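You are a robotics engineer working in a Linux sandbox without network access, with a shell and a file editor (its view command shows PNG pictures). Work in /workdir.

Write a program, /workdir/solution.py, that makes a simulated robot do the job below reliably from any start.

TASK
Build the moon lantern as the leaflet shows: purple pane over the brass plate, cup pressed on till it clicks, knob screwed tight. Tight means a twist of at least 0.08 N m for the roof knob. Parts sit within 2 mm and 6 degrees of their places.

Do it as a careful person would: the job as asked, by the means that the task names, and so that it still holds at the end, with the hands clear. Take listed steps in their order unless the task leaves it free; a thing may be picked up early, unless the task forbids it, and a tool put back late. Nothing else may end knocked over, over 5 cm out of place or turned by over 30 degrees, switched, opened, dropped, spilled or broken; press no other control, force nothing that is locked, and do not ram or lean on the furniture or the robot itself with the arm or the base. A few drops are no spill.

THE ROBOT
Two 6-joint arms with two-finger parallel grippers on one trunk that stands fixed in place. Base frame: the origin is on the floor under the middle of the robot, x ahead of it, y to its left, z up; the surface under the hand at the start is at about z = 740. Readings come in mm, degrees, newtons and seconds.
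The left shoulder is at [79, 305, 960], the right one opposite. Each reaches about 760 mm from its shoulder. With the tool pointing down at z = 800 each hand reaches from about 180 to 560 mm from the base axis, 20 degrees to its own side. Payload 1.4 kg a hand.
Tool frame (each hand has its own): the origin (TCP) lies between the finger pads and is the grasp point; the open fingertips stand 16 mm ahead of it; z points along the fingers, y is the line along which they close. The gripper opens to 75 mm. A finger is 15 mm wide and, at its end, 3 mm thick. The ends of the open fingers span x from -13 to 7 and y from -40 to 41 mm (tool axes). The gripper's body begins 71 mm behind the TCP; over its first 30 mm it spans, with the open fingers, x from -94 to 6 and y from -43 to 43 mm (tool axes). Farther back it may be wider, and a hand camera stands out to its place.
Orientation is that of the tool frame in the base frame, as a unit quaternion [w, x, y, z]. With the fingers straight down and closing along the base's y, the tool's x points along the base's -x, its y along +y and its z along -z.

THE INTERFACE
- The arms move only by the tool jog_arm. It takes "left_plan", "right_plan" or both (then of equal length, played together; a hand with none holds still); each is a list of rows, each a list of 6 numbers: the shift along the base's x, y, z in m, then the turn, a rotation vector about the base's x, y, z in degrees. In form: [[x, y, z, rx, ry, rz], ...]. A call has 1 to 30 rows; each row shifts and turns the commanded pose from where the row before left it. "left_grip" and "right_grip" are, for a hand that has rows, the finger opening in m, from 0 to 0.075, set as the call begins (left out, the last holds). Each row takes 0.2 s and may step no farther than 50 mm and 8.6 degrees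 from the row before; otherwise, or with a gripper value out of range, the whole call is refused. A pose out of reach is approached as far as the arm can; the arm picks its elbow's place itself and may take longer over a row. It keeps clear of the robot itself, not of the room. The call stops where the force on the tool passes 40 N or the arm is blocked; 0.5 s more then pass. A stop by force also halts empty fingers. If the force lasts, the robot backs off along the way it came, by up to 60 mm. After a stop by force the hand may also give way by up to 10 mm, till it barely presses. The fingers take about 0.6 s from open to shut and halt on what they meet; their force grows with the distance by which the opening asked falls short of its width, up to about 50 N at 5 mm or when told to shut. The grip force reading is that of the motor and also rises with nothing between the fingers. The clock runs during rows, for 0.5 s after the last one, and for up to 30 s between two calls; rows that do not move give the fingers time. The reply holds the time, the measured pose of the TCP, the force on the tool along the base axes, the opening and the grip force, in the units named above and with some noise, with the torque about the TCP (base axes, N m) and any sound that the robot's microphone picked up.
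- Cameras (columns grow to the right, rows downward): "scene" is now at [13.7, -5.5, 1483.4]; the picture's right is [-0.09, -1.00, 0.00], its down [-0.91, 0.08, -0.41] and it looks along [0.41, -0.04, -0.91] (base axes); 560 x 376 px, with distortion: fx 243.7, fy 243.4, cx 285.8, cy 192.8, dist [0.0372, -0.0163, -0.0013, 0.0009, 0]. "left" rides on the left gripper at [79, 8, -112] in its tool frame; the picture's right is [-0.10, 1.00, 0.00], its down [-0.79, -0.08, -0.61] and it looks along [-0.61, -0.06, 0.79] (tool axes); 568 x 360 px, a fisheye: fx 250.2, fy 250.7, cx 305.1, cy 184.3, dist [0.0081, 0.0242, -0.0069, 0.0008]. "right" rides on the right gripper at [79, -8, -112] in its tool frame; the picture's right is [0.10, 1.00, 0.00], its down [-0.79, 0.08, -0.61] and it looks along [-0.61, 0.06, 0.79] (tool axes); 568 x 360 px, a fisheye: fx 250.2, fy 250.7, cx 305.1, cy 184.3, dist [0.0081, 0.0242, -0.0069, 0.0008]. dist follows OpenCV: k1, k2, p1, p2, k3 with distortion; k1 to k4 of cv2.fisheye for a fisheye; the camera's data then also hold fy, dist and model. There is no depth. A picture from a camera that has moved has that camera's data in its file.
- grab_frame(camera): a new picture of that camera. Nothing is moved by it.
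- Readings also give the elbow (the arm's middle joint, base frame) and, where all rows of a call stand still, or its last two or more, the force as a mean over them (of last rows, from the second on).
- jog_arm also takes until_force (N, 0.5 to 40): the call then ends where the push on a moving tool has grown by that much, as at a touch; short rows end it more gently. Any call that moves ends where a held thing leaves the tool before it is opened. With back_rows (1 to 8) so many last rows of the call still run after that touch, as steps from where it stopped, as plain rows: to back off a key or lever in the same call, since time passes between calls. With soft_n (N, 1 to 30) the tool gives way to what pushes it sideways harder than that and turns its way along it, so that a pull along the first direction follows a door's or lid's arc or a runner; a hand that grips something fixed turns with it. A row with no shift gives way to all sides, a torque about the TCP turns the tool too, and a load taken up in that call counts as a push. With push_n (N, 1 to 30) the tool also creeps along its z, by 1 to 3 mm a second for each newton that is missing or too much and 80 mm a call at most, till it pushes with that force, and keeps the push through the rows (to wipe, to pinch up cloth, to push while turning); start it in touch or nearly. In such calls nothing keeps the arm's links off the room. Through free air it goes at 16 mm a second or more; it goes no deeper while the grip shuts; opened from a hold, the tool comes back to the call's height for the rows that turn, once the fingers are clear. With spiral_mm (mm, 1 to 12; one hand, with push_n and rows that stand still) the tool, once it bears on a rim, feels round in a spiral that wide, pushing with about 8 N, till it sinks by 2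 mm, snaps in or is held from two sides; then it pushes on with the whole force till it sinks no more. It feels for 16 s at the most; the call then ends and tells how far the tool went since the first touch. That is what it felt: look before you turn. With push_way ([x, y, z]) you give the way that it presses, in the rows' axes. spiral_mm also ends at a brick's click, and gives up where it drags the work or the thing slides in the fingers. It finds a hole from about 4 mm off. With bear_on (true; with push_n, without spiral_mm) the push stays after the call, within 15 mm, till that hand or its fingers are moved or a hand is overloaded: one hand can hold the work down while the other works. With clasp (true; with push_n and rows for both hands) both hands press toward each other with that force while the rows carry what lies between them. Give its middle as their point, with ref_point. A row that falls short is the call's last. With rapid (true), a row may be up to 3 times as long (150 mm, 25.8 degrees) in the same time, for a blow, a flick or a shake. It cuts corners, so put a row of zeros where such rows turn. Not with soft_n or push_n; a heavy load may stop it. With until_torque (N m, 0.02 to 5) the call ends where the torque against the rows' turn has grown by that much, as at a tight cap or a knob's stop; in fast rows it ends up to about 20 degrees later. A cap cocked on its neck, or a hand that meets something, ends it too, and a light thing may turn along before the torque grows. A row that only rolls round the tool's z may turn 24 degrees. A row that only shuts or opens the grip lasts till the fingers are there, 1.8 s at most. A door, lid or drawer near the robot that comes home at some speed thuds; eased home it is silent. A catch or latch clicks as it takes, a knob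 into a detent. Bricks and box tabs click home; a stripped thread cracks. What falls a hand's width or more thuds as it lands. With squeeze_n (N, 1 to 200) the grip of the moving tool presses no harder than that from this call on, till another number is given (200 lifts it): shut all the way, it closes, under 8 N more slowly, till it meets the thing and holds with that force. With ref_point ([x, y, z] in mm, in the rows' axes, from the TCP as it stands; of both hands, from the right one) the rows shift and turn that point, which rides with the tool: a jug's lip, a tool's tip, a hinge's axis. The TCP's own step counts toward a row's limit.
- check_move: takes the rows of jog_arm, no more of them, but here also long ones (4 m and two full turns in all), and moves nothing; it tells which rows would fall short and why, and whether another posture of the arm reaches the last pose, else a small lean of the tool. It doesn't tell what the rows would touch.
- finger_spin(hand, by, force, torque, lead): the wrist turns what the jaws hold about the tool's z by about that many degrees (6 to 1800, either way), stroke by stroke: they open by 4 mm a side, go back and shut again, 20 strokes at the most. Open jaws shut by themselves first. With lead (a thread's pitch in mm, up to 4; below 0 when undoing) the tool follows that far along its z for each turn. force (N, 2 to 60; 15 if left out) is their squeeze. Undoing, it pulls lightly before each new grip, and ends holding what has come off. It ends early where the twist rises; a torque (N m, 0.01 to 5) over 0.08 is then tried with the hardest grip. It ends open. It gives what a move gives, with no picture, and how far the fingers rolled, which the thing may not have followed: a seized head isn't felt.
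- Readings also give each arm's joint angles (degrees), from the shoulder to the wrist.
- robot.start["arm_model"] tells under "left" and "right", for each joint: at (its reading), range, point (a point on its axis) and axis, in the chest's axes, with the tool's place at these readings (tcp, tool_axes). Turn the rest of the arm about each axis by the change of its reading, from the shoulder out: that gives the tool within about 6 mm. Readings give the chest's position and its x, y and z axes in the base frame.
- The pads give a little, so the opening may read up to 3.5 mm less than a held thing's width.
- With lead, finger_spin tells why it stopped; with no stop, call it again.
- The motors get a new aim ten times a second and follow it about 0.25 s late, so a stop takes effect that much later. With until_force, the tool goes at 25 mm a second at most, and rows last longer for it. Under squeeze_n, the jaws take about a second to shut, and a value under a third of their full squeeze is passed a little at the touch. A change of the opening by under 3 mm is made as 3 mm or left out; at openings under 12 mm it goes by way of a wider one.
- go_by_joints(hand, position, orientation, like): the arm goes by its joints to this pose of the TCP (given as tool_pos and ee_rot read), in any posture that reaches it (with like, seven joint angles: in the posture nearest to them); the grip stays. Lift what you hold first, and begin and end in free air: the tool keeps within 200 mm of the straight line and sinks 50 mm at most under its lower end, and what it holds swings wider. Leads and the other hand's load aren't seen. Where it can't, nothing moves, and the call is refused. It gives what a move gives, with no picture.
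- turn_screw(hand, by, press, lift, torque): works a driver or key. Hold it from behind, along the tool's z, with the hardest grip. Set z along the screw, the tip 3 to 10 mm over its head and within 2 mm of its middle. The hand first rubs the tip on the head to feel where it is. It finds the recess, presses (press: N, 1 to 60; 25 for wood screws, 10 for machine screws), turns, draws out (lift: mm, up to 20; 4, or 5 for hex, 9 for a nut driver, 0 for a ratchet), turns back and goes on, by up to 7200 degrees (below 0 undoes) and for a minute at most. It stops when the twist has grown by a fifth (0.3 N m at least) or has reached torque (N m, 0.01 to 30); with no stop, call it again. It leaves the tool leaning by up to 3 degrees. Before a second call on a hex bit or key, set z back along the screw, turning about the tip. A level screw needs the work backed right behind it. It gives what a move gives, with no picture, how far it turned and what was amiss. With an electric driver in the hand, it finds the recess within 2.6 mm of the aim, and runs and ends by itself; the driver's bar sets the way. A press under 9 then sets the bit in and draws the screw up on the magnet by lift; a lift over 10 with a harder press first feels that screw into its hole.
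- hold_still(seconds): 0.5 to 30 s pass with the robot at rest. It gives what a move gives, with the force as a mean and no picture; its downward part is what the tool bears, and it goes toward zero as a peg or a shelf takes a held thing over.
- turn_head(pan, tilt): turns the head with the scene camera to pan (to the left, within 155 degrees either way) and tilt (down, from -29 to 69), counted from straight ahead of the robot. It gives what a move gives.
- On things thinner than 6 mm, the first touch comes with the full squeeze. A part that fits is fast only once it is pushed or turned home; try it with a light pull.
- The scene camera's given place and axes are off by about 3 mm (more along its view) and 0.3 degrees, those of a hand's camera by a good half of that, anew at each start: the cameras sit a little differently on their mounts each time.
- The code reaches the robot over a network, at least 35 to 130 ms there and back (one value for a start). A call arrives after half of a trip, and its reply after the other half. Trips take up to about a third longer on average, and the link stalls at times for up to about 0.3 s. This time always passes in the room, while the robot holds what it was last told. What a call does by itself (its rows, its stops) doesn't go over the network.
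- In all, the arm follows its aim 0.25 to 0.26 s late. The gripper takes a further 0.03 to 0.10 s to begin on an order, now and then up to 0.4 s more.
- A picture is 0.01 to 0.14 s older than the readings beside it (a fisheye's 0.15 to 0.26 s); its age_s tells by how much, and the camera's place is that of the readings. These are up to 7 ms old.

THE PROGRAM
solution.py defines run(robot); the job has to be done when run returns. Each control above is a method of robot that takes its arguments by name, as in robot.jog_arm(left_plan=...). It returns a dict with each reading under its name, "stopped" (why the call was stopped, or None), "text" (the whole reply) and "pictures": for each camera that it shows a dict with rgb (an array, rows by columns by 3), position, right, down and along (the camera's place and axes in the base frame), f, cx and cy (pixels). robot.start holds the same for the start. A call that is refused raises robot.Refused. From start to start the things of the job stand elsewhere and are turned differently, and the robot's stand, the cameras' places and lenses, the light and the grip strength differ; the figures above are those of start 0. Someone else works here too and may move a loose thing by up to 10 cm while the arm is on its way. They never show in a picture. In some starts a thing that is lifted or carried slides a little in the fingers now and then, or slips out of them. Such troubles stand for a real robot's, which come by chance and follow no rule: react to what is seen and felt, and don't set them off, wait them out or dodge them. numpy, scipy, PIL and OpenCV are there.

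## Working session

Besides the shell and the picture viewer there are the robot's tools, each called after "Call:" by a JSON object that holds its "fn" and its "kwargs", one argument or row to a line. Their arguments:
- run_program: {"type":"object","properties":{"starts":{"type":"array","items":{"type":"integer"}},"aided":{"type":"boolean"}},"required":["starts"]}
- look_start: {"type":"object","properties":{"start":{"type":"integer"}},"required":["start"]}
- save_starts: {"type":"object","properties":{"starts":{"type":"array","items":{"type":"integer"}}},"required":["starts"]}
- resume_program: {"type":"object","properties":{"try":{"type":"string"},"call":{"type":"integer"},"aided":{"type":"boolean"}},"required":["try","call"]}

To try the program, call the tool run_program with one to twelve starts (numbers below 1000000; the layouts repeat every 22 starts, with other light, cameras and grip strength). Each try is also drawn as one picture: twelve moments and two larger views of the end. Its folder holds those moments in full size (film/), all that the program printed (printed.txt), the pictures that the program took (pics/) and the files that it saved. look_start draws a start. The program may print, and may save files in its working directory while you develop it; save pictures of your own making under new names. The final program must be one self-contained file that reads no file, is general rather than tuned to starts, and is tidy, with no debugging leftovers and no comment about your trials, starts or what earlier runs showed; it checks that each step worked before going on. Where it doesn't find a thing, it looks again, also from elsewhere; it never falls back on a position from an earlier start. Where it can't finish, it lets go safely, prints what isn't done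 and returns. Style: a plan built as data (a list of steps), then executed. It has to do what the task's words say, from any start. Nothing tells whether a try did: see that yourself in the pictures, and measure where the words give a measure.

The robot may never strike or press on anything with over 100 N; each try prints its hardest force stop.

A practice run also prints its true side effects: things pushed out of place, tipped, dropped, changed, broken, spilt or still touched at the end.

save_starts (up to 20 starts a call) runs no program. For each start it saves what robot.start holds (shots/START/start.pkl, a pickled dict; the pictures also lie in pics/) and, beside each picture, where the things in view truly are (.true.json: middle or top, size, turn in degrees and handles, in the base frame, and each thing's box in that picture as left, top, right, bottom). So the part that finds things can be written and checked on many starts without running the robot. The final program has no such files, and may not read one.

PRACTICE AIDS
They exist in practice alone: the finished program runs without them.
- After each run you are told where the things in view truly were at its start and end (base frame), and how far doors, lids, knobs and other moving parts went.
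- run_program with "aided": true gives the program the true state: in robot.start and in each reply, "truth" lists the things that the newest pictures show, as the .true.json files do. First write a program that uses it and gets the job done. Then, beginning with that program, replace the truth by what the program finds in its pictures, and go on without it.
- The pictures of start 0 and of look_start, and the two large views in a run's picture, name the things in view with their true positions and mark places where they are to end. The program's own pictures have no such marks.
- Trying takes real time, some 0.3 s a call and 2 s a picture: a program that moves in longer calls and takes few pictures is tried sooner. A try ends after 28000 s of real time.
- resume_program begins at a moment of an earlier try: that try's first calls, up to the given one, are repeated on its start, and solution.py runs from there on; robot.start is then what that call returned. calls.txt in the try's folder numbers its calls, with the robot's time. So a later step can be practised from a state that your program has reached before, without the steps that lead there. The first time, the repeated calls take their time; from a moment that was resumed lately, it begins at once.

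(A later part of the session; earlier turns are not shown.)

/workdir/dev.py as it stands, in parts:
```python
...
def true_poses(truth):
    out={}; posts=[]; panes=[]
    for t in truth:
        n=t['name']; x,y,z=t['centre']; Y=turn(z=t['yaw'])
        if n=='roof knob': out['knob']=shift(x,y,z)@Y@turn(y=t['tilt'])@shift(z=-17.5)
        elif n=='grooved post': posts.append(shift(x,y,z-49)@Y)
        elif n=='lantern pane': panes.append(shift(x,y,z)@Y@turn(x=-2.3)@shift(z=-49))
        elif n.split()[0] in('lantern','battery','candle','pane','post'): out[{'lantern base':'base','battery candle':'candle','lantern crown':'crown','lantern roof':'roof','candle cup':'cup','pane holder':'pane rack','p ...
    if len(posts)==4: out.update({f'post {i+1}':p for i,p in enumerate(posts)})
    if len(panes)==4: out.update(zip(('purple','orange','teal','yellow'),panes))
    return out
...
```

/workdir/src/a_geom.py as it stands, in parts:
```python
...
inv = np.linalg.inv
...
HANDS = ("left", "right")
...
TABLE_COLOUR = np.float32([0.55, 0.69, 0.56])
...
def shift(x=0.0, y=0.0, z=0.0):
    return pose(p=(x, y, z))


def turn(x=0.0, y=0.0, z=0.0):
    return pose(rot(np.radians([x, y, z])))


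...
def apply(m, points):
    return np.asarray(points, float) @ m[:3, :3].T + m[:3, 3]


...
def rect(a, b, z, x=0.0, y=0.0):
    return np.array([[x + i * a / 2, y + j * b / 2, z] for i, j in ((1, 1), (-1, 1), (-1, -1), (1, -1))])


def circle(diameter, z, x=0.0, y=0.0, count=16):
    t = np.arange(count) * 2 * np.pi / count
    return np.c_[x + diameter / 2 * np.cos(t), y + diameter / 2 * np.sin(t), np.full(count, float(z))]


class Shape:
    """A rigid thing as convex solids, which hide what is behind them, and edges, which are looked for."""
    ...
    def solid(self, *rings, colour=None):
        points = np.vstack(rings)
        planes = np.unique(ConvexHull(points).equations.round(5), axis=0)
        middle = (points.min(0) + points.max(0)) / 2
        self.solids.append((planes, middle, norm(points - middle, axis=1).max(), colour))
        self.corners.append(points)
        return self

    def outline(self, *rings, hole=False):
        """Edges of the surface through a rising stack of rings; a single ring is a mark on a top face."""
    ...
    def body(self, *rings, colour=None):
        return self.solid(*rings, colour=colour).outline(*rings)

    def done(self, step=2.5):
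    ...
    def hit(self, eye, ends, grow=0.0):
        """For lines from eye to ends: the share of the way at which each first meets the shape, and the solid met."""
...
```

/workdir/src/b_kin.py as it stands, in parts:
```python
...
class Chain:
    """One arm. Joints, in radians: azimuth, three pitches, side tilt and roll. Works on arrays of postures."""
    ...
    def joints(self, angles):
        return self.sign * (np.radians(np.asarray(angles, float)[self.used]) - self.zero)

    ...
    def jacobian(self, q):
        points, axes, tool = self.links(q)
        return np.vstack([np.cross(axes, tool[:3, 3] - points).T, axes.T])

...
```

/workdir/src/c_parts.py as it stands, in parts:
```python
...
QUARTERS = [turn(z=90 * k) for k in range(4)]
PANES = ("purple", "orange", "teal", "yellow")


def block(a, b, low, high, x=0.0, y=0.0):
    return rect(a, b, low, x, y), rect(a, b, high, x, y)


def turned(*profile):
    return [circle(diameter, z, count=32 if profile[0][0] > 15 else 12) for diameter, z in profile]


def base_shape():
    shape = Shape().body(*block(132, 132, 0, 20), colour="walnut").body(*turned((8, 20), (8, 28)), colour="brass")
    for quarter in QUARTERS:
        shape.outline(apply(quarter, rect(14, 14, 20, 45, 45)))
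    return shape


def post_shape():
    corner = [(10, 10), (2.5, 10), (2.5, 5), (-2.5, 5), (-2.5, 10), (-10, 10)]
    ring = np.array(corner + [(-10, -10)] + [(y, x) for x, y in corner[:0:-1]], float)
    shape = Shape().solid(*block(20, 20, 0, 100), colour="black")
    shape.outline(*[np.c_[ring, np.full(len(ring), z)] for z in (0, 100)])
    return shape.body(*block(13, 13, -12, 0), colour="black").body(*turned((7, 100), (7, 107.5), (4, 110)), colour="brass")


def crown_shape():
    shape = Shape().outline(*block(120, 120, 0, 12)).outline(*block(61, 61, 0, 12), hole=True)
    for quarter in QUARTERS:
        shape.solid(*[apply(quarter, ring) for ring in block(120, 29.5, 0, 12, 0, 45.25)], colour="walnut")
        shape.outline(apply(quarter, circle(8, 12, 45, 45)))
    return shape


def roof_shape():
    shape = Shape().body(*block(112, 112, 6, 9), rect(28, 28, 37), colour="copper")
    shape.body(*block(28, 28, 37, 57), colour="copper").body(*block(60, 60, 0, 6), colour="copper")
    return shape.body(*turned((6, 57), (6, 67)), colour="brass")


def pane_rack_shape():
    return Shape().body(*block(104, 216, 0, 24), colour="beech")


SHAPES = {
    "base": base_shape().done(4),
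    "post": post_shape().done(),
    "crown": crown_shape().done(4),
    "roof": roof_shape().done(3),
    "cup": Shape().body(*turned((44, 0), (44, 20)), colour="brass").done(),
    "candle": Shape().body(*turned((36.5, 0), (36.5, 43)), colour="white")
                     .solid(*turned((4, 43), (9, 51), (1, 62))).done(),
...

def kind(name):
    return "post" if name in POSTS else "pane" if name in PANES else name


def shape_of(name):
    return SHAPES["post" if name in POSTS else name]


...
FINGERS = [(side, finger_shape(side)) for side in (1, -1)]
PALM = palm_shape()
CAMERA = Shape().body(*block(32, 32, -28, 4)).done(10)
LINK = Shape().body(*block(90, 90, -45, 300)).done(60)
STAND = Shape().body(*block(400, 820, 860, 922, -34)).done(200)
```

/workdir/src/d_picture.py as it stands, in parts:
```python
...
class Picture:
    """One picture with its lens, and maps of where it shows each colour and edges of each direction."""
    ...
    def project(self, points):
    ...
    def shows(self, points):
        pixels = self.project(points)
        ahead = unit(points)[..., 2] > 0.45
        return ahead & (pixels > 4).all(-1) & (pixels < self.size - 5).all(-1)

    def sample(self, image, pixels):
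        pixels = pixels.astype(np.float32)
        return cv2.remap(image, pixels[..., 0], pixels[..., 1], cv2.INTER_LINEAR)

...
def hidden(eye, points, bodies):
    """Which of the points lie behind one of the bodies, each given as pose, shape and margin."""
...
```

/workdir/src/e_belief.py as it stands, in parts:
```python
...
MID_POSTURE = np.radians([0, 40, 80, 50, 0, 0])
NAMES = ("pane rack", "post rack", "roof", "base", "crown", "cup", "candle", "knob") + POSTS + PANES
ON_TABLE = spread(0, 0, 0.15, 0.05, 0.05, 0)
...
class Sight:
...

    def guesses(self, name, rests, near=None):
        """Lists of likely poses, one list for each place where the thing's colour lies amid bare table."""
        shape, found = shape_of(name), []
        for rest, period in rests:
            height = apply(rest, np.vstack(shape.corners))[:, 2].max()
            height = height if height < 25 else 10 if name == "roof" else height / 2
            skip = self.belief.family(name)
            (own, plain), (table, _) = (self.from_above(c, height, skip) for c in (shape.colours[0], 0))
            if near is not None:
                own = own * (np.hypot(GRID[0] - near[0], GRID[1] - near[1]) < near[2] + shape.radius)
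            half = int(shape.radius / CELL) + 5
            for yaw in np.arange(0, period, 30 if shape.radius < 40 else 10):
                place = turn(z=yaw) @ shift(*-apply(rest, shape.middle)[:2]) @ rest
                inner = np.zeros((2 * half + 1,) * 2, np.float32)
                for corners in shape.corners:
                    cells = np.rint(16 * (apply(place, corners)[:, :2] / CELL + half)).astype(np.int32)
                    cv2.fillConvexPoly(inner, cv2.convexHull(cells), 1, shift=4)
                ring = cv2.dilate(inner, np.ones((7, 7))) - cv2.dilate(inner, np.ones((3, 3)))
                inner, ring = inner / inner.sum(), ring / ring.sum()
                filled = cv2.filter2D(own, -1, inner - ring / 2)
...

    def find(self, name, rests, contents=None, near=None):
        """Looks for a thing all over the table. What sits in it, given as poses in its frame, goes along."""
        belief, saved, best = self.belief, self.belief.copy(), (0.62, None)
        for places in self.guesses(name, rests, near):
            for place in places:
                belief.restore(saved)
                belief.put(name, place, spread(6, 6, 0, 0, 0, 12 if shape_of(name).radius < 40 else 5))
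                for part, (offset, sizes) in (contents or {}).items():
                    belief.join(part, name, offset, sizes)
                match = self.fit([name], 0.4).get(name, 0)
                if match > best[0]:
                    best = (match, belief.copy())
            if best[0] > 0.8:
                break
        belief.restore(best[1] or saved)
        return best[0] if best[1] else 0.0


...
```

View /workdir/start0/pics/000_scene.png

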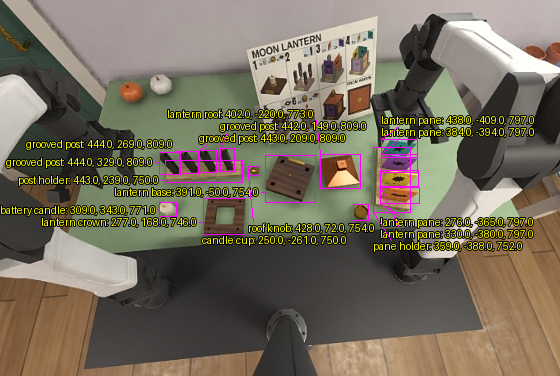

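```bash
cd /workdir; ls runs runs/007_start22 runs/007_start22/pics v | head -120; cat mont.py; cat t4.py; sed -n 1,30p t6.py
```

```text
runs:
003_start0
004_start0
005_start0
006_start0
007_start22
007_start23
007_start24
007_start25
007_start26
007_start27
007_start28
007_start29
007_start30
007_start31
007_start32

runs/007_start22:
calls.txt
film
film.png
log.pkl
pics
printed.txt
solution.py

runs/007_start22/pics:
000_left.json
000_left.png
000_right.json
000_right.png
000_scene.json
000_scene.png
005_scene.json
005_scene.png
007_left.json
007_left.png
010_left.json
010_left.png
012_left.json
012_left.png
018_right.json
018_right.png
020_right.json
020_right.png
022_right.json
022_right.png

v:
a.png
b.png
m0.png
m1.png
m2.png
m3.png
import sys,cv2,numpy as np
# mont.py out scale cols files...
o,s,c=sys.argv[1],float(sys.argv[2]),int(sys.argv[3])
ims=[]
for f in sys.argv[4:]:
    i=cv2.imread(f); i=cv2.resize(i,(int(568*s),int(360*s)),interpolation=cv2.INTER_CUBIC if s>1 else cv2.INTER_AREA)
    cv2.putText(i,f.split('/')[-1][:-4],(5,18),0,0.6,(0,255,255),2); ims.append(i)
while len(ims)%c: ims.append(ims[0]*0)
cv2.imwrite(o,np.vstack([np.hstack(ims[i:i+c]) for i in range(0,len(ims),c)]))
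from dev import *
from vis0 import Pic
import json
D={}; tabs=[]
for s in range(22,33):
    L=pickle.load(open(f'runs/007_start{s}/log.pkl','rb')); r=[r for t,r,c in L if t=='grab scene'][0]
    p=Pic(r['pictures']['scene']); TP=true_poses(r['truth']); H,W=p.rgb.shape[:2]
    uv=np.stack(np.meshgrid(np.arange(W),np.arange(H)),-1).reshape(-1,2); ends=apply(p.T,p.ray(uv)*2000); eye=p.T[:3,3]
    best=np.full(len(uv),np.inf); lab=np.zeros(len(uv),int); names=['bg']
    for n,M in TP.items():
        S=SHAPES[kind(n)]; f,w=S.hit(apply(inv(M),eye),apply(inv(M),ends))
        for k,so in enumerate(S.solids):
            c=so[3] or 'none'
            if c not in names: names.append(c)
            m=(w==k)&(f<best); best[m]=f[m]; lab[m]=names.index(c)
    lab=lab.reshape(H,W); f=p.rgb.astype(np.float32); g=(f[...,1]>1.08*f[...,0])&(f[...,1]>1.05*f[...,2])&(f[...,1]>100); tab=np.median(f[g],0); tabs.append(tab)
    hsv=cv2.cvtColor(f/tab*np.float32([.55,.69,.53]),cv2.COLOR_RGB2HSV)
    D.setdefault('table',[]).append(hsv[g][::20])
    for k,c in enumerate(names[1:],1):
        m=cv2.erode((lab==k).astype(np.uint8),np.ones((5,5) if c!='black' else (3,3)))>0; D.setdefault(c,[]).append(hsv[m])
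    if s==24: im=p.rgb.copy(); im[cv2.morphologyEx(lab.astype(np.uint8),cv2.MORPH_GRADIENT,np.ones((2,2)))>0]=255; save('a',cv2.resize(np.vstack([p.rgb[100:300],im[100:300]]),None,fx=2.5,fy=2.5))
    print(s,p.T[:3,3].round(),p.f.round(),tab, [np.median((q:=x['pictures'][t[5:]]['rgb'].reshape(-1,3).astype(float))[(q[:,1]>1.08*q[:,0])&(q[:,1]>1.05*q[:,2])&(q[:,1]>80)],0).astype(int).tolist() for t,x,c in L if t in('grab left','grab right')][::2])
for c,v in D.items():
    v=np.vstack(v)
    if len(v)==0: continue
    v[:,0]=wrap(v[:,0]-120)+120; print(c,len(v),*[np.percentile(v[:,i],[3,15,50,85,97]) for i in range(3)])
from t5 import *
# collect views: camera pose from fitting with things at truth
V=[]
files=[f'runs/007_start{s}/log.pkl' for s in range(22,33)]+['runs/004_start0/log.pkl']
for f in files:
    L=pickle.load(open(f,'rb')); arms={h:A(L[0][1],h) for h in HANDS}; b=Belief(arms); tab={}; TP={}
    for t,r,c in L: TP={**true_poses(r.get('truth',[])),**TP}
    for n,M in TP.items(): b.put(n,M,spread(.4,.4,0,0,0,.4))
    for n in PANES:
        if n in TP: b.parent[n]='pane rack'; b.loosen(n,spread(0,1,0,3,0,0))
    for n in POSTS:
        if n in TP: b.parent[n]='post rack'
    for k,(t,r,c) in enumerate(L[1:]):
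        for h in HANDS:
            if h+'_joint angles' in r: arms[h].upd(r,b)
        if t[:4]!='grab': continue
        cam=t[5:]; p=Picture(cam,r['pictures'][cam])
        if cam=='scene': b.head=p.told
        tab[cam]=p.table_colour(b.camera(cam)[0],tab.get(cam)); p.classify(tab[cam]); S=Sight(b,p)
        m=S.fit(list(b.local),.5); print(f[5:16],cam,' '.join('%s %.2f'%(n.replace('post ','p').replace('pane ','g')[:5],v) for n,v in m.items())) if k%9==0 else 0
        if sum(v>.7 for v in m.values())>=3: V.append(dict(f=f,cam=cam,data=r['pictures'][cam],tab=tab[cam],eye=b.camera(cam)[0],poses={n:b.pose(n) for n in b.local},truth=TP,robot=[(pl,[FINGERS[0][1],FINGERS[1][1],PALM,CAMERA,LINK,STAND].index(sh),mg) for pl,sh,mg in S.robot_bodies()],m=m))
pickle.dump(V,open('t6.pkl','wb')); print(len(V))
```

```bash
cd /workdir; python mont.py v/m0.png 1.3 2 runs/007_start22/pics/{007_left,012_left,020_right,022_right}.png; ls runs/005_start0/pics runs/004_start0/pics | grep png | tr '\n' ' '; cat shots/0/pics/000_scene.true.json | head -c 3000
```

```text
000_left.png 000_right.png 000_scene.png 003_right.png 006_right.png 008_right.png 010_right.png 013_right.png 015_right.png 017_right.png 020_right.png 022_right.png 025_right.png 027_right.png 029_right.png 032_right.png 034_right.png 039_left.png 041_left.png 044_left.png 046_left.png 048_left.png 051_left.png 053_left.png 055_left.png 058_left.png 107_right.png 110_right.png 112_right.png 114_right.png 000_left.png 000_right.png 000_scene.png 007_left.png 012_left.png 014_left.png 017_left.png 023_right.png 042_right.png 047_right.png 049_right.png 052_right.png 058_left.png 077_right.png 081_right.png 084_right.png 086_right.png 092_left.png 110_left.png 115_left.png 117_left.png 120_left.png 126_right.png 143_left.png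 147_left.png 150_left.png 152_left.png 158_right.png 175_left.png 179_left.png 181_left.png 183_left.png 189_right.png {"time_s": 0.0, "things": [{"name": "lantern base", "centre": [391.0, -50.0, 754.0], "size": [132.0, 132.0, 28.0], "yaw": 65.0, "tilt": 0, "foot_top_z": [740.0, 768.0], "box": [265, 155, 315, 202]}, {"name": "battery candle", "centre": [309.0, 343.0, 771.0], "size": [37.0, 37.0, 62.0], "yaw": -12.0, "tilt": 0, "foot_top_z": [740.0, 802.0], "box": [159, 202, 176, 216]}, {"name": "grooved post", "centre": [444.0, 329.0, 809.0], "size": [20.0, 20.0, 122.0], "yaw": -91.0, "tilt": 0, "foot_top_z": [748.0, 870.0], "box": [159, 152, 180, 174]}, {"name": "grooved post", "centre": [444.0, 269.0, 809.0], "size": [20.0, 20.0, 122.0], "yaw": -1.0, "tilt": 0, "foot_top_z": [748.0, 870.0], "box": [179, 151, 198, 173]}, {"name": "grooved post", "centre": [443.0, 209.0, 809.0], "size": [20.0, 20.0, 122.0], "yaw": -91.0, "tilt": 0, "foot_top_z": [748.0, 870.0], "box": [199, 150, 216, 172]}, {"name": "grooved post", "centre": [442.0, 149.0, 809.0], "size": [20.0, 20.0, 122.0], "yaw": -1.0, "tilt": 0, "foot_top_z": [748.0, 870.0], "box": [220, 148, 234, 171]}, {"name": "lantern pane", "centre": [384.0, -394.0, 797.0], "size": [79.0, 4.0, 98.0], "yaw": -105.0, "tilt": 2, "foot_top_z": [748.0, 846.0], "box": [381, 154, 417, 172]}, {"name": "lantern pane", "centre": [276.0, -365.0, 797.0], "size": [79.0, 4.0, 98.0], "yaw": -105.0, "tilt": 3, "foot_top_z": [748.0, 846.0], "box": [380, 187, 419, 203]}, {"name": "lantern pane", "centre": [438.0, -409.0, 797.0], "size": [79.0, 4.0, 98.0], "yaw": -105.0, "tilt": 2, "foot_top_z": [748.0, 846.0], "box": [381, 139, 417, 157]}, {"name": "lantern pane", "centre": [330.0, -380.0, 797.0], "size": [79.0, 4.0, 98.0], "yaw": -105.0, "tilt":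 2, "foot_top_z": [748.0, 846.0], "box": [380, 170, 418, 186]}, {"name": "lantern crown", "centre": [277.0, 168.0, 746.0], "size": [120.0, 120.0, 12.0], "yaw": -95.0, "tilt": 0, "foot_top_z": [740.0, 752.0], "box": [203, 198, 245, 234]}, {"name": "lantern roof", "centre": [402.0, -220.0, 773.0], "size": [112.0, 112.0, 67.0], "yaw": -86.0, "tilt": 0, "foot_top_z": [740.0, 807.0], "box": [320, 154, 360, 188]}, {"name": "candle cup", "centre": [250.0, -261.0, 750.0], "size": [44.0, 44.0, 20.0], "yaw": 2.0, "tilt": 0, "foot_top_z": [740.0, 760.0], "box": [353, 204, 368, 220]}, {"name": "roof knob", "centre": [428.0, 72.0, 754.0], "size": [28.0, 28.0, 35.0], "yaw": 83.0, "tilt": 90, "foot_top_z": [740.0, 768.0], "box": [248, 166, 259, 175]}, {"name": "pane holder", "centre": [359.0, -388.0, 752.0], "size": [104.0, 216.0, 24.0], "yaw": -105.0, "tilt": 0, "foot_top_z": [740.0, 764.0], "box": [373, 147, 410, 212]}, {"name": "post holder", "centre": [443.0, 239.0, 750.0], "size": [250.0, 56.0, 20.0], "yaw": -91.0, "tilt": 0, "foot_top_z": [740.0, 760.0], "box": [165, 160, 242, 182]}]}
```

View /workdir/v/m0.png

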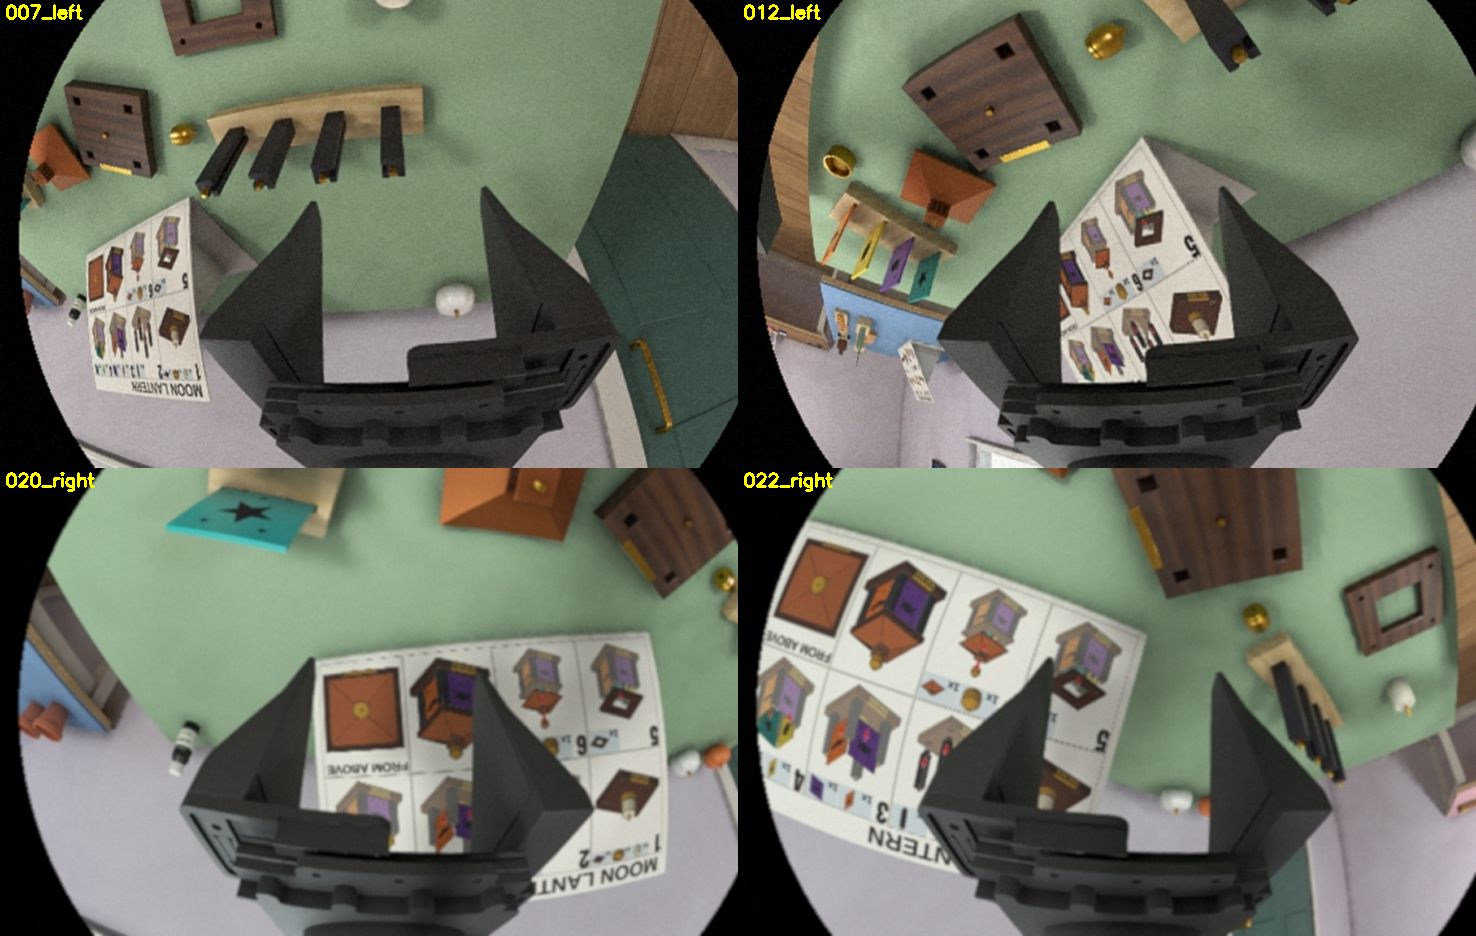

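```bash
cd /workdir; cat > t8.py <<'E'
from dev import *
X=[];Y=[];Q=[];D=[];R=[]
for s in range(22,33):
    L=pickle.load(open(f'runs/007_start{s}/log.pkl','rb')); ch={h:Chain(L[0][1],h) for h in HANDS}; prev={h:ch[h].joints(L[0][1][h+'_joint angles']) for h in HANDS}
    for t,r,c in L[1:]:
        if t[:2]!='go': continue
        h=t[3:]; q=ch[h].joints(r[h+'_joint angles']); W=np.r_[r.get(h+'_mean force',r[h+'_contact_force']),np.array(r[h+'_ft_torque'])*1000]
        X.append(np.degrees(c[h]-q)); Y.append(ch[h].jacobian(q).T@W/1000); Q.append(q); D.append(np.degrees(q-prev[h])); prev[h]=q; R.append(2*s+(h=='left'))
X,Y,Q,D,R=map(np.array,(X,Y,Q,D,R))
for j in range(6):
    A=np.c_[Y[:,j],np.ones(len(X))]; k=np.linalg.lstsq(A,X[:,j],rcond=None)[0]; res=X[:,j]-A@k
    m=np.abs(D[:,j])>3; A2=np.c_[np.sign(D[:,j]),np.ones(len(X))]; k2=np.linalg.lstsq(A2[m],X[m,j],rcond=None)[0]
    print(j,'lag=deg/Nm,off',k,'res',res.std().round(2),'within run',np.mean([res[R==r].std() for r in set(R)]).round(2),'| by dir',k2,(X[m,j]-A2[m]@k2).std().round(2), 'within',np.mean([(X[:,j]-A2@k2)[m&(R==r)].std() for r in set(R)]).round(2))
print(np.c_[X,Y][:12]); print(D[:12].round(0))
print(L[3][1]['text']); print(np.degrees(ch['left'].low),np.degrees(ch['left'].high),ch['left'].origin)
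E
python t8.py
```

```text
0 lag=deg/Nm,off [-0.5   0.01] res 0.29 within run 0.26 | by dir [0.19 0.02] 0.24 within 0.2
1 lag=deg/Nm,off [ 0.89 -0.25] res 0.87 within run 0.81 | by dir [ 1.14 -0.08] 0.42 within 0.31
2 lag=deg/Nm,off [-0.41 -0.02] res 0.51 within run 0.43 | by dir [ 1.06 -0.06] 0.44 within 0.34
3 lag=deg/Nm,off [-0.23  0.33] res 0.91 within run 0.87 | by dir [ 1.   -0.04] 0.3 within 0.21
4 lag=deg/Nm,off [-0.58  0.01] res 0.55 within run 0.54 | by dir [0. 0.] nan within nan
5 lag=deg/Nm,off [-6.44 -0.05] res 0.43 within run 0.38 | by dir [ 0.84 -0.05] 0.28 within 0.22
[[ 0.52  1.18 -1.9   1.52  0.4  -0.58  0.17  0.8   2.72  1.64 -0.06  0.05]
 [-0.32  0.68 -0.9   0.82  0.1  -0.82 -0.22  0.76  2.34  1.38 -0.03  0.11]
 [-0.28  1.12  0.33 -0.71  0.49 -0.45 -0.04 -0.67 -0.52  0.13 -0.07  0.03]
 [-0.4   1.23 -1.73 -0.5  -0.4  -0.5   0.25  1.33  2.92  2.04 -0.11  0.12]
 [-0.1   1.78 -1.95  1.17  0.51  0.99 -0.26  1.5   3.38  2.37  0.08 -0.17]
 [ 0.32 -1.28  1.23  0.89 -0.61 -0.65 -0.02 -1.04 -2.48 -1.66  0.07  0.1 ]
 [ 0.62 -1.32 -0.9   1.22 -0.4  -0.38 -0.02  0.85  0.63 -0.31  0.11  0.07]
 [ 0.28  1.12 -0.27 -1.31 -0.39 -0.35 -0.15  0.24  1.38  1.19  0.07  0.11]
 [ 0.6   1.23 -1.23 -1.1   0.4   0.9  -0.33  1.29  3.01  2.15  0.12 -0.1 ]
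 [ 0.1   1.78 -1.95  1.27 -0.71 -0.79  0.01  1.27  3.23  2.37  0.02  0.13]
 [-0.12 -0.98  0.73  0.79  0.81  0.75  0.15 -0.5  -1.83 -1.45 -0.1  -0.1 ]
 [-0.42 -0.92  0.6   1.02  0.6   0.58  0.05 -0.48 -2.17 -1.64 -0.1  -0.11]]
[[ 59.   0.  -9.   7.  -0.  -9.]
 [-76.  12. -17.   4.   0.  -6.]
 [-68.   2.  -1. -11.   1.   1.]
 [ -5.  13.  -3. -18.   0.  -5.]
 [-30.   4.  -6.   1.   3.   8.]
 [ 34. -15.   9.  16.  -2.  -3.]
 [ 69.  -2.   1.  13.  -1.  -1.]
 [ 69.   2.   1. -11.  -0.  -1.]
 [  5.  13.  -4. -18.   0.   4.]
 [ 30.   4.  -6.   0.  -2.  -8.]
 [-35. -15.   9.  16.   1.   3.]
 [-69.  -2.  -1.  13.   1.   1.]]
time_s: 7.1
left_tool_pos: [128.2, 561.3, 993.6]
left_ee_rot: [-0.011, -0.568, 0.823, -0.004]
left_contact_force: [0.1, 0.5, -3.1]
left_ft_torque: [0.1, 0.03, -0.1]
left_width: 75.0
left_gripper_force: 0.2
left_joint angles: [-74.2, 10.3, 0.0, 90.5, 80.5, 90.5, -5.0]
left_elbow: [77.9, 365.0, 1220.2]
right_tool_pos: [127.8, -558.2, 998.9]
right_ee_rot: [-0.002, 0.566, 0.825, -0.008]
right_contact_force: [-1.9, 5.6, -3.7]
right_ft_torque: [-0.08, 0.06, 0.08]
right_width: 75.0
right_gripper_force: 0.1
right_joint angles: [-73.9, 8.1, 0.0, 91.5, 79.9, 90.8, -5.1]
right_elbow: [75.8, -355.0, 1221.0]
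chest position: [-0.0, -0.2, 959.9]
chest axes: [[1.0, 0.0, 0.0], [0.0, 1.0, 0.0], [0.0, 0.0, 1.0]]
head pan, tilt: [0.1, 62.1]
[-173.  -88.    2.  -88.  -88. -118.] [148. 118. 175.  88.  88. 118.] [ 60.  299.8 959.9]
numpy/_core/_methods.py:222: RuntimeWarning: Degrees of freedom <= 0 for slice
  ret = _var(a, axis=axis, dtype=dtype, out=out, ddof=ddof,
numpy/_core/_methods.py:180: RuntimeWarning: invalid value encountered in divide
  arrmean = um.true_divide(arrmean, div, out=arrmean,
numpy/_core/_methods.py:214: RuntimeWarning: invalid value encountered in scalar divide
  ret = ret.dtype.type(ret / rcount)
```

```bash
cd /workdir; python mont.py v/m0.png 1.3 2 runs/005_start0/pics/{115_left,175_left,181_left,081_right}.png
```

```text
(no output)
```

View /workdir/v/m0.png

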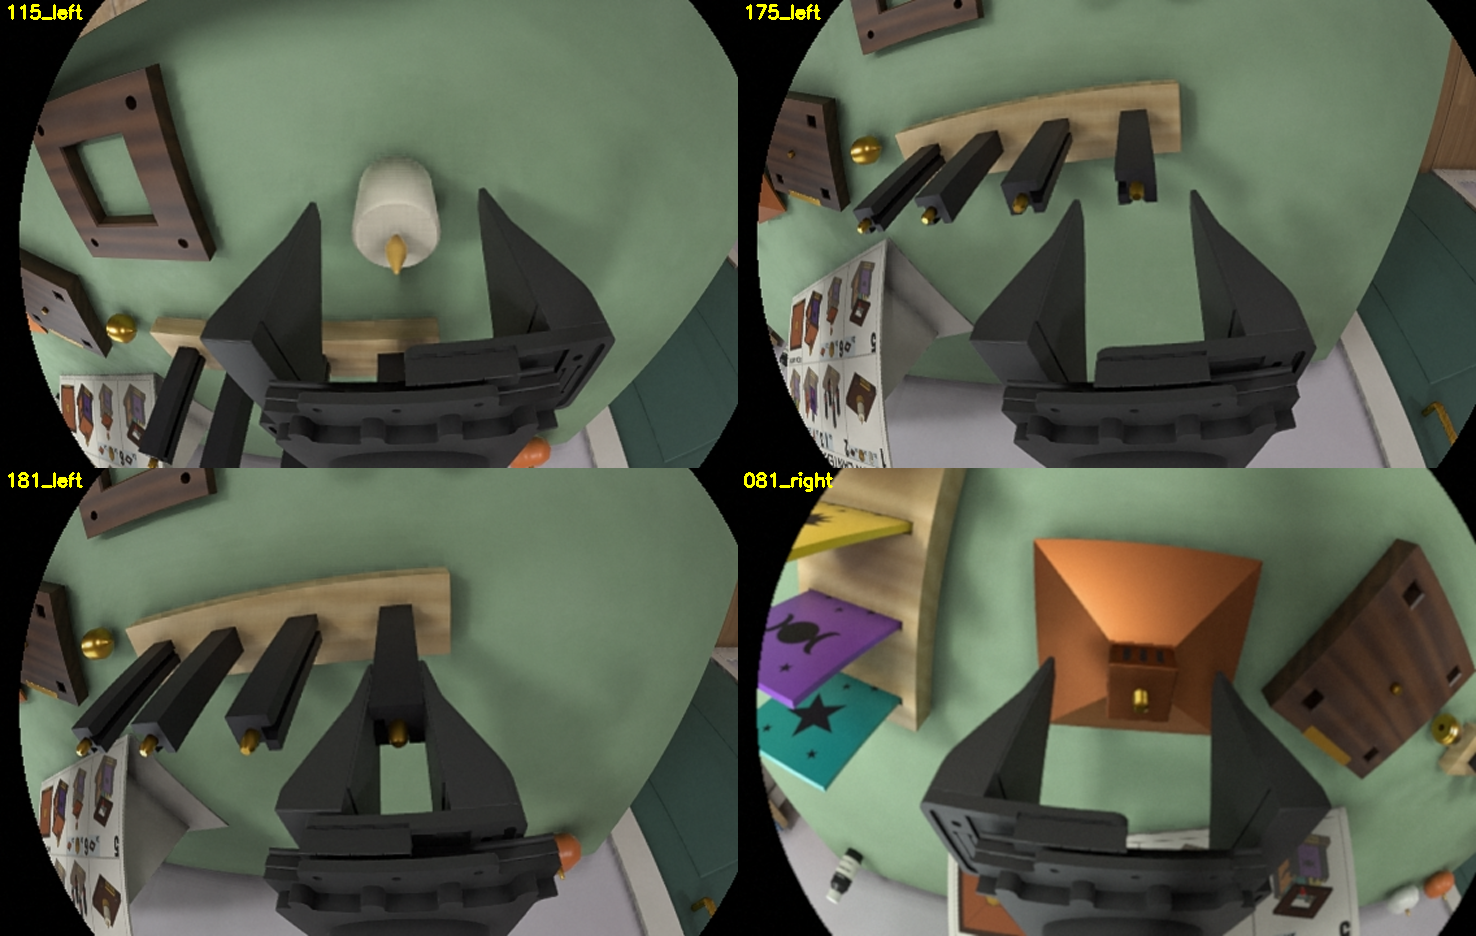

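```bash
cd /workdir; grep -l -i leaflet shots/*/pics/*.true.json | head -3; python - <<'E'
import json,glob,collections
c=collections.Counter()
for f in glob.glob('shots/*/pics/*.true.json'):
    for t in json.load(open(f))['things']:
        c[t['name']]+=1
        if t['name'] not in ('lantern base','battery candle','grooved post','lantern pane','lantern crown','lantern roof','candle cup','roof knob','pane holder','post holder') and 'scene' in f: print(f[6:8],t)
print(c)
E
python - <<'E'
import cv2,numpy as np
ims=[cv2.imread(f'/workdir/runs/007_start{s}/pics/005_scene.png')[20:300,60:520] for s in range(22,31)]
cv2.imwrite('/workdir/v/m0.png',np.vstack([np.hstack(ims[i:i+3]) for i in (0,3,6)]))
E
```

```text
Counter({'grooved post': 264, 'lantern pane': 264, 'lantern base': 66, 'battery candle': 66, 'lantern crown': 66, 'lantern roof': 66, 'candle cup': 66, 'roof knob': 66, 'pane holder': 66, 'post holder': 66})
```

View /workdir/v/m0.png

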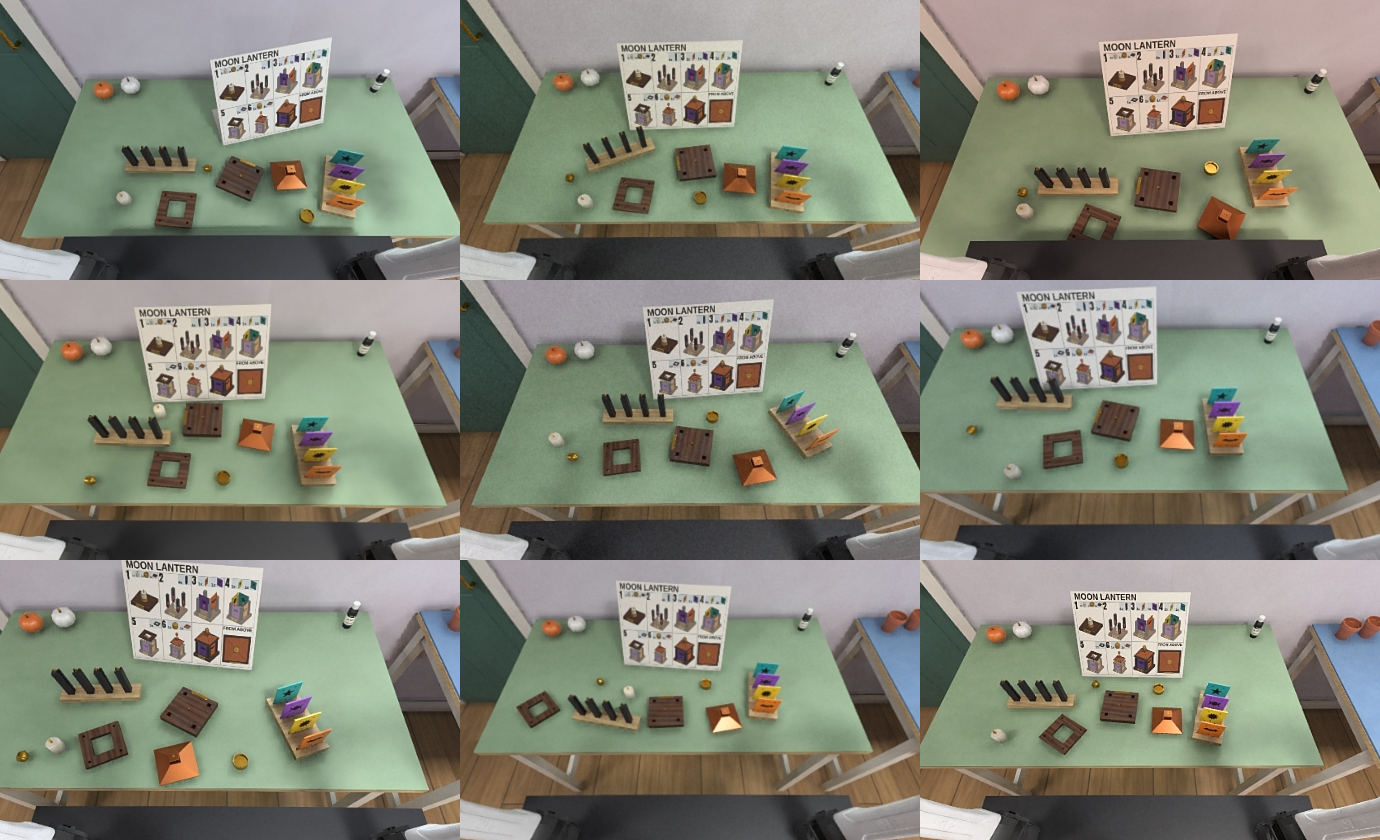

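```bash
cd /workdir; python - <<'E'
import re
s=open('src/c_parts.py').read()
a=s.index('def base_shape'); b=s.index('def kind(')
s=s[:a]+'''def base_shape():
    shape = Shape().body(*block(132, 132, 0, DECK), colour="walnut")
    for quarter in QUARTERS:
        shape.outline(apply(quarter, rect(14.4, 14.4, DECK, 45, 45)))
    return shape.body(*turned((6, DECK), (6, 28)), colour="brass")


def post_shape():
    corner = [(10, 10), (2.5, 10), (2.5, 5), (-2.5, 5), (-2.5, 10), (-10, 10)]
    ring = np.array(corner + [(-10, -10)] + [(y, x) for x, y in corner[:0:-1]], float)
    shape = Shape().solid(*block(20, 20, 0, 100), colour="black")
    shape.outline(*[np.c_[ring, np.full(len(ring), z)] for z in (0, 100)])
    shape.body(*block(13, 13, -12, 0), colour="black")
    return shape.body(*turned((7, 100), (7, 108), (4, 110)), colour="brass")


def crown_shape():
    shape = Shape().outline(*block(120, 120, 0, 12)).outline(*block(60, 60, 0, 12), hole=True)
    for quarter in QUARTERS:
        shape.solid(*[apply(quarter, ring) for ring in block(120, 30, 0, 12, 0, 45)], colour="walnut")
        shape.outline(apply(quarter, circle(7.8, 12, 45, 45)))
    return shape


def roof_shape():
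    shape = Shape().body(*block(112, 112, 10, 12.6), rect(32, 32, 35.6), colour="copper")
    shape.body(*block(27.7, 27.7, 35.6, 56), colour="copper").body(*block(59, 59, 0, 10), colour="copper")
    return shape.body(*turned((6, 56), (6, 66.6)), colour="brass")


def knob_shape():
    shape = Shape().body(*turned((22.3, 0), (22.3, 3), (28, 6.3), (28, 20), (20, 25), (4, 30.4)), colour="brass")
    return shape.solid(*turned((4, 30), (1, 35)), colour="brass")


SHAPES = {
    "base": base_shape().done(4),
    "post": post_shape().done(),
    "crown": crown_shape().done(4),
    "roof": roof_shape().done(3),
    "knob": knob_shape().done(),
    "cup": Shape().body(*turned((44, 0), (44, 20)), colour="brass").done(),
    "candle": Shape().body(*turned((36.5, 0), (36.5, 41)), colour="white")
                     .solid(*turned((4, 41), (9, 51), (1, 62))).done(),
    "post rack": Shape().body(*block(250, 56, 0, 20), colour="beech").done(5),
    "pane rack": Shape().body(*block(104, 216, 0, 23.5), colour="beech").done(5),
    "leaflet": Shape().body(rect(2, 420, 0, -48), rect(2, 420, 265, 48), colour="white").done(12),
    **{pane: Shape().body(*block(79, 4, 0, 98), colour=pane).done() for pane in PANES},
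}

RACK_OF_POSTS = [shift(60 * i - 90, 0, 20) @ QUARTERS[i % 2] for i in range(4)]
RACK_OF_PANES = [shift(0, 56 * i - 84, 8) for i in range(4)]
POSTS = ("post 1", "post 2", "post 3", "post 4")
PLATE = np.array([[x, -62.5, DECK] for x in range(-24, 25, 4)])

# How a thing may rest on the table: its pose there, the turns to try, and the height at which to lay out a picture.
RESTS = {
    "leaflet": [(np.eye(4), range(-40, 41, 10), 0)],
    "pane rack": [(np.eye(4), range(0, 180, 10), 23)],
    "post rack": [(np.eye(4), range(0, 180, 10), 20)],
    "roof": [(np.eye(4), range(0, 90, 10), 12)],
    "base": [(np.eye(4), range(0, 90, 10), DECK)],
    "crown": [(np.eye(4), range(0, 90, 10), 12)],
    "cup": [(np.eye(4), [0], 12)],
    "candle": [(np.eye(4), [0], 22)],
    "knob": [(shift(z=14) @ turn(y=90), range(0, 360, 30), 14), (np.eye(4), [0], 14)],
}


'''+s[b:]
s=s.replace('''PANES = ("purple", "orange", "teal", "yellow")
''','''PANES = ("purple", "orange", "teal", "yellow")
DECK = 22.0
''')
open('src/c_parts.py','w').write(s)
s=open('src/e_belief.py').read()
s=s.replace('NAMES = ("pane rack", "post rack", "roof", "base", "crown", "cup", "candle", "knob") + POSTS + PANES','NAMES = tuple(RESTS) + POSTS + PANES')
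s=s.replace('''    def guesses(self, name, rests, near=None):''','''    def guesses(self, name, near=None):''')
s=s.replace('''        for rest, period in rests:
            height = apply(rest, np.vstack(shape.corners))[:, 2].max()
            height = height if height < 25 else 10 if name == "roof" else height / 2
''','''        for rest, yaws, height in RESTS[name]:
''').replace("for yaw in np.arange(0, period, 30 if shape.radius < 40 else 10):","for yaw in yaws:")
s=s.replace("def find(self, name, rests, contents=None, near=None)","def find(self, name, contents=None, near=None)").replace("self.guesses(name, rests, near)","self.guesses(name, near)")
open('src/e_belief.py','w').write(s)
E
sed -i 's/turn(x=-2.3)/turn(x=1)/' dev.py
cat > t9.py <<'E'
from dev import *
V=pickle.load(open('t7.pkl','rb')); V=V if isinstance(V,list) else V[0]; print(type(V),V[0].keys())
D={}
for v in V:
    p=Picture(v['cam'],v['data']); back=inv(v['eye']); eye=v['eye'][:3,3]
    hsv=cv2.cvtColor(p.rgb*(TABLE_COLOUR/v['tab']/255).astype(np.float32),cv2.COLOR_RGB2HSV); hsv[...,0]=(hsv[...,0]+130)%360-130
    shapes=[FINGERS[0][1],FINGERS[1][1],PALM,CAMERA,LINK,STAND]; rb=[(pl,shapes[i],m) for pl,i,m in v['robot']]
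    for n,M in v['poses'].items():
        if v['m'].get(n,0)<.5: continue
        S=shape_of(n); P=np.random.rand(150,3)*(S.box[1]-S.box[0])+S.box[0]; e=apply(inv(M),eye); f,w=S.hit(e,P,-1.8); ok=(w==0)|(n=='crown')&(w>=0); P=apply(M,e+(P[ok]-e)*f[ok,None])
        if not len(P): continue
        P=P[~hidden(eye,P,rb+[(m,shape_of(k),3) for k,m in v['poses'].items() if k!=n])]; P=apply(back,P); P=P[p.shows(P)]
        if len(P): D.setdefault(n if n not in POSTS else 'post',[]).append(p.sample(hsv,p.project(P)[None])[0])
    P=np.c_[np.random.uniform(360,600,200),np.random.uniform(-500,500,200),np.full(200,740.)]; P=P[~hidden(eye,P,rb+[(m,shape_of(k),5) for k,m in v['poses'].items()])]; P=apply(back,P); P=P[p.shows(P)]
    if len(P): D.setdefault('table',[]).append(p.sample(hsv,p.project(P)[None])[0])
for c,v in D.items():
    v=np.vstack(v); print('%-10s'%c,len(v),np.percentile(v[:,0],[4,20,50,80,96]).round().astype(int),*[np.percentile(v[:,i],[4,20,50,80,96]) for i in (1,2)])
E
python t9.py
```

```text
<class 'list'> dict_keys(['f', 'cam', 'data', 'tab', 'eye', 'poses', 'truth', 'robot', 'm'])
base       13261 [17 22 24 28 43] [0.1  0.19 0.31 0.41 0.54] [0.19 0.3  0.36 0.42 0.48]
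candle     3364 [ 57  78  86  93 100] [0.08 0.09 0.11 0.13 0.19] [0.51 0.68 0.81 0.9  0.96]
crown      5380 [20 23 25 29 42] [0.21 0.28 0.36 0.41 0.48] [0.2  0.31 0.36 0.42 0.47]
roof       6525 [22 23 25 27 32] [0.45 0.59 0.65 0.69 0.74] [0.37 0.46 0.59 0.86 1.09]
cup        7432 [35 39 44 55 62] [0.51 0.67 0.78 0.88 0.99] [0.29 0.36 0.46 0.63 0.9 ]
knob       5518 [42 44 48 54 61] [0.47 0.6  0.72 0.79 0.86] [0.31 0.38 0.48 0.63 0.85]
pane rack  3153 [36 40 45 53 60] [0.2  0.26 0.32 0.37 0.44] [0.36 0.44 0.56 0.74 0.92]
post       23504 [-10  43  83 146 201] [0.03 0.06 0.09 0.17 0.36] [0.1  0.15 0.17 0.2  0.25]
purple     5823 [-103  -92  -85  -80  -28] [0.16 0.34 0.47 0.53 0.57] [0.21 0.42 0.56 0.68 0.81]
orange     4699 [27 28 29 31 36] [0.46 0.59 0.69 0.77 0.82] [0.4  0.58 0.71 0.87 1.04]
teal       5658 [157 170 175 178 181] [0.37 0.51 0.63 0.71 0.76] [0.2  0.4  0.53 0.6  0.7 ]
yellow     5605 [41 48 51 54 61] [0.42 0.58 0.69 0.78 0.84] [0.19 0.53 0.7  0.87 1.01]
post rack  5030 [42 44 46 49 55] [0.27 0.3  0.33 0.35 0.38] [0.47 0.55 0.65 0.72 0.8 ]
table      7515 [118 122 126 129 134] [0.19 0.2  0.2  0.21 0.22] [0.51 0.63 0.71 0.79 0.91]
```

```bash
cd /workdir; cat >> t8.py <<'E'
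W=[];J=[]
for s in range(22,33):
    L=pickle.load(open(f'runs/007_start{s}/log.pkl','rb')); ch={h:Chain(L[0][1],h) for h in HANDS}
    for t,r,c in L[1:]:
        if t[:2]!='go': continue
        h=t[3:]; q=ch[h].joints(r[h+'_joint angles']); W.append(np.r_[r.get(h+'_mean force',r[h+'_contact_force']),r[h+'_ft_torque']]); j=ch[h].jacobian(q); j[:3]/=1000; J.append(j)
W,J=np.array(W),np.array(J); lag=np.radians(X)
print('=====')
for name,f in (('inv',lambda j:inv(j.T)),('sep',lambda j:np.vstack([np.linalg.pinv(j[:3].T),np.linalg.pinv(j[3:].T)])),*[(f'damp{l}',lambda j,l=l:inv(j@j.T+l*l*np.eye(6))@j) for l in (.02,.05,.1,.2)]):
    A=np.array([f(j)*l for j,l in zip(J,lag)])
    for sl in (slice(0,3),slice(3,6)):
        a=A[:,sl].reshape(-1,6); y=W[:,sl].ravel(); k=np.linalg.lstsq(a,y,rcond=None)[0]; print(name,sl.start,k,'res',(y-a@k).std().round(3),'of',y.std().round(3))
E
python t8.py 2>/dev/null | sed -n '/=====/,$p'
```

```text
=====
inv 0 [ -6.46 -43.27 -34.67   1.86 -48.34  -2.47] res 1.483 of 4.032
inv 3 [10.06  0.52  0.05 -3.45 -4.58 -4.33] res 0.039 of 0.079
sep 0 [  -9.3   -16.2  -166.53  -32.25   10.13  -59.82] res 1.957 of 4.032
sep 3 [ -0.65  -1.25  -2.36 -14.96  -7.1   -9.05] res 0.039 of 0.079
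damp0.02 0 [ -6.5  -43.9  -35.81   1.99 -48.75  -2.5 ] res 1.482 of 4.032
damp0.02 3 [10.11  0.53  0.06 -3.51 -4.59 -4.36] res 0.039 of 0.079
damp0.05 0 [ -6.75 -46.97 -41.83   2.69 -50.88  -2.64] res 1.482 of 4.032
damp0.05 3 [10.33  0.57  0.07 -3.83 -4.63 -4.48] res 0.039 of 0.079
damp0.1 0 [ -7.64 -55.52 -63.75   5.29 -58.09  -3.19] res 1.508 of 4.032
damp0.1 3 [10.83  0.67  0.16 -4.78 -4.78 -4.89] res 0.039 of 0.079
damp0.2 0 [ -11.19  -77.25 -151.88   10.41  -84.88   -5.71] res 1.624 of 4.032
damp0.2 3 [ 9.45  0.66  2.48 -7.25 -5.31 -6.09] res 0.039 of 0.079
```

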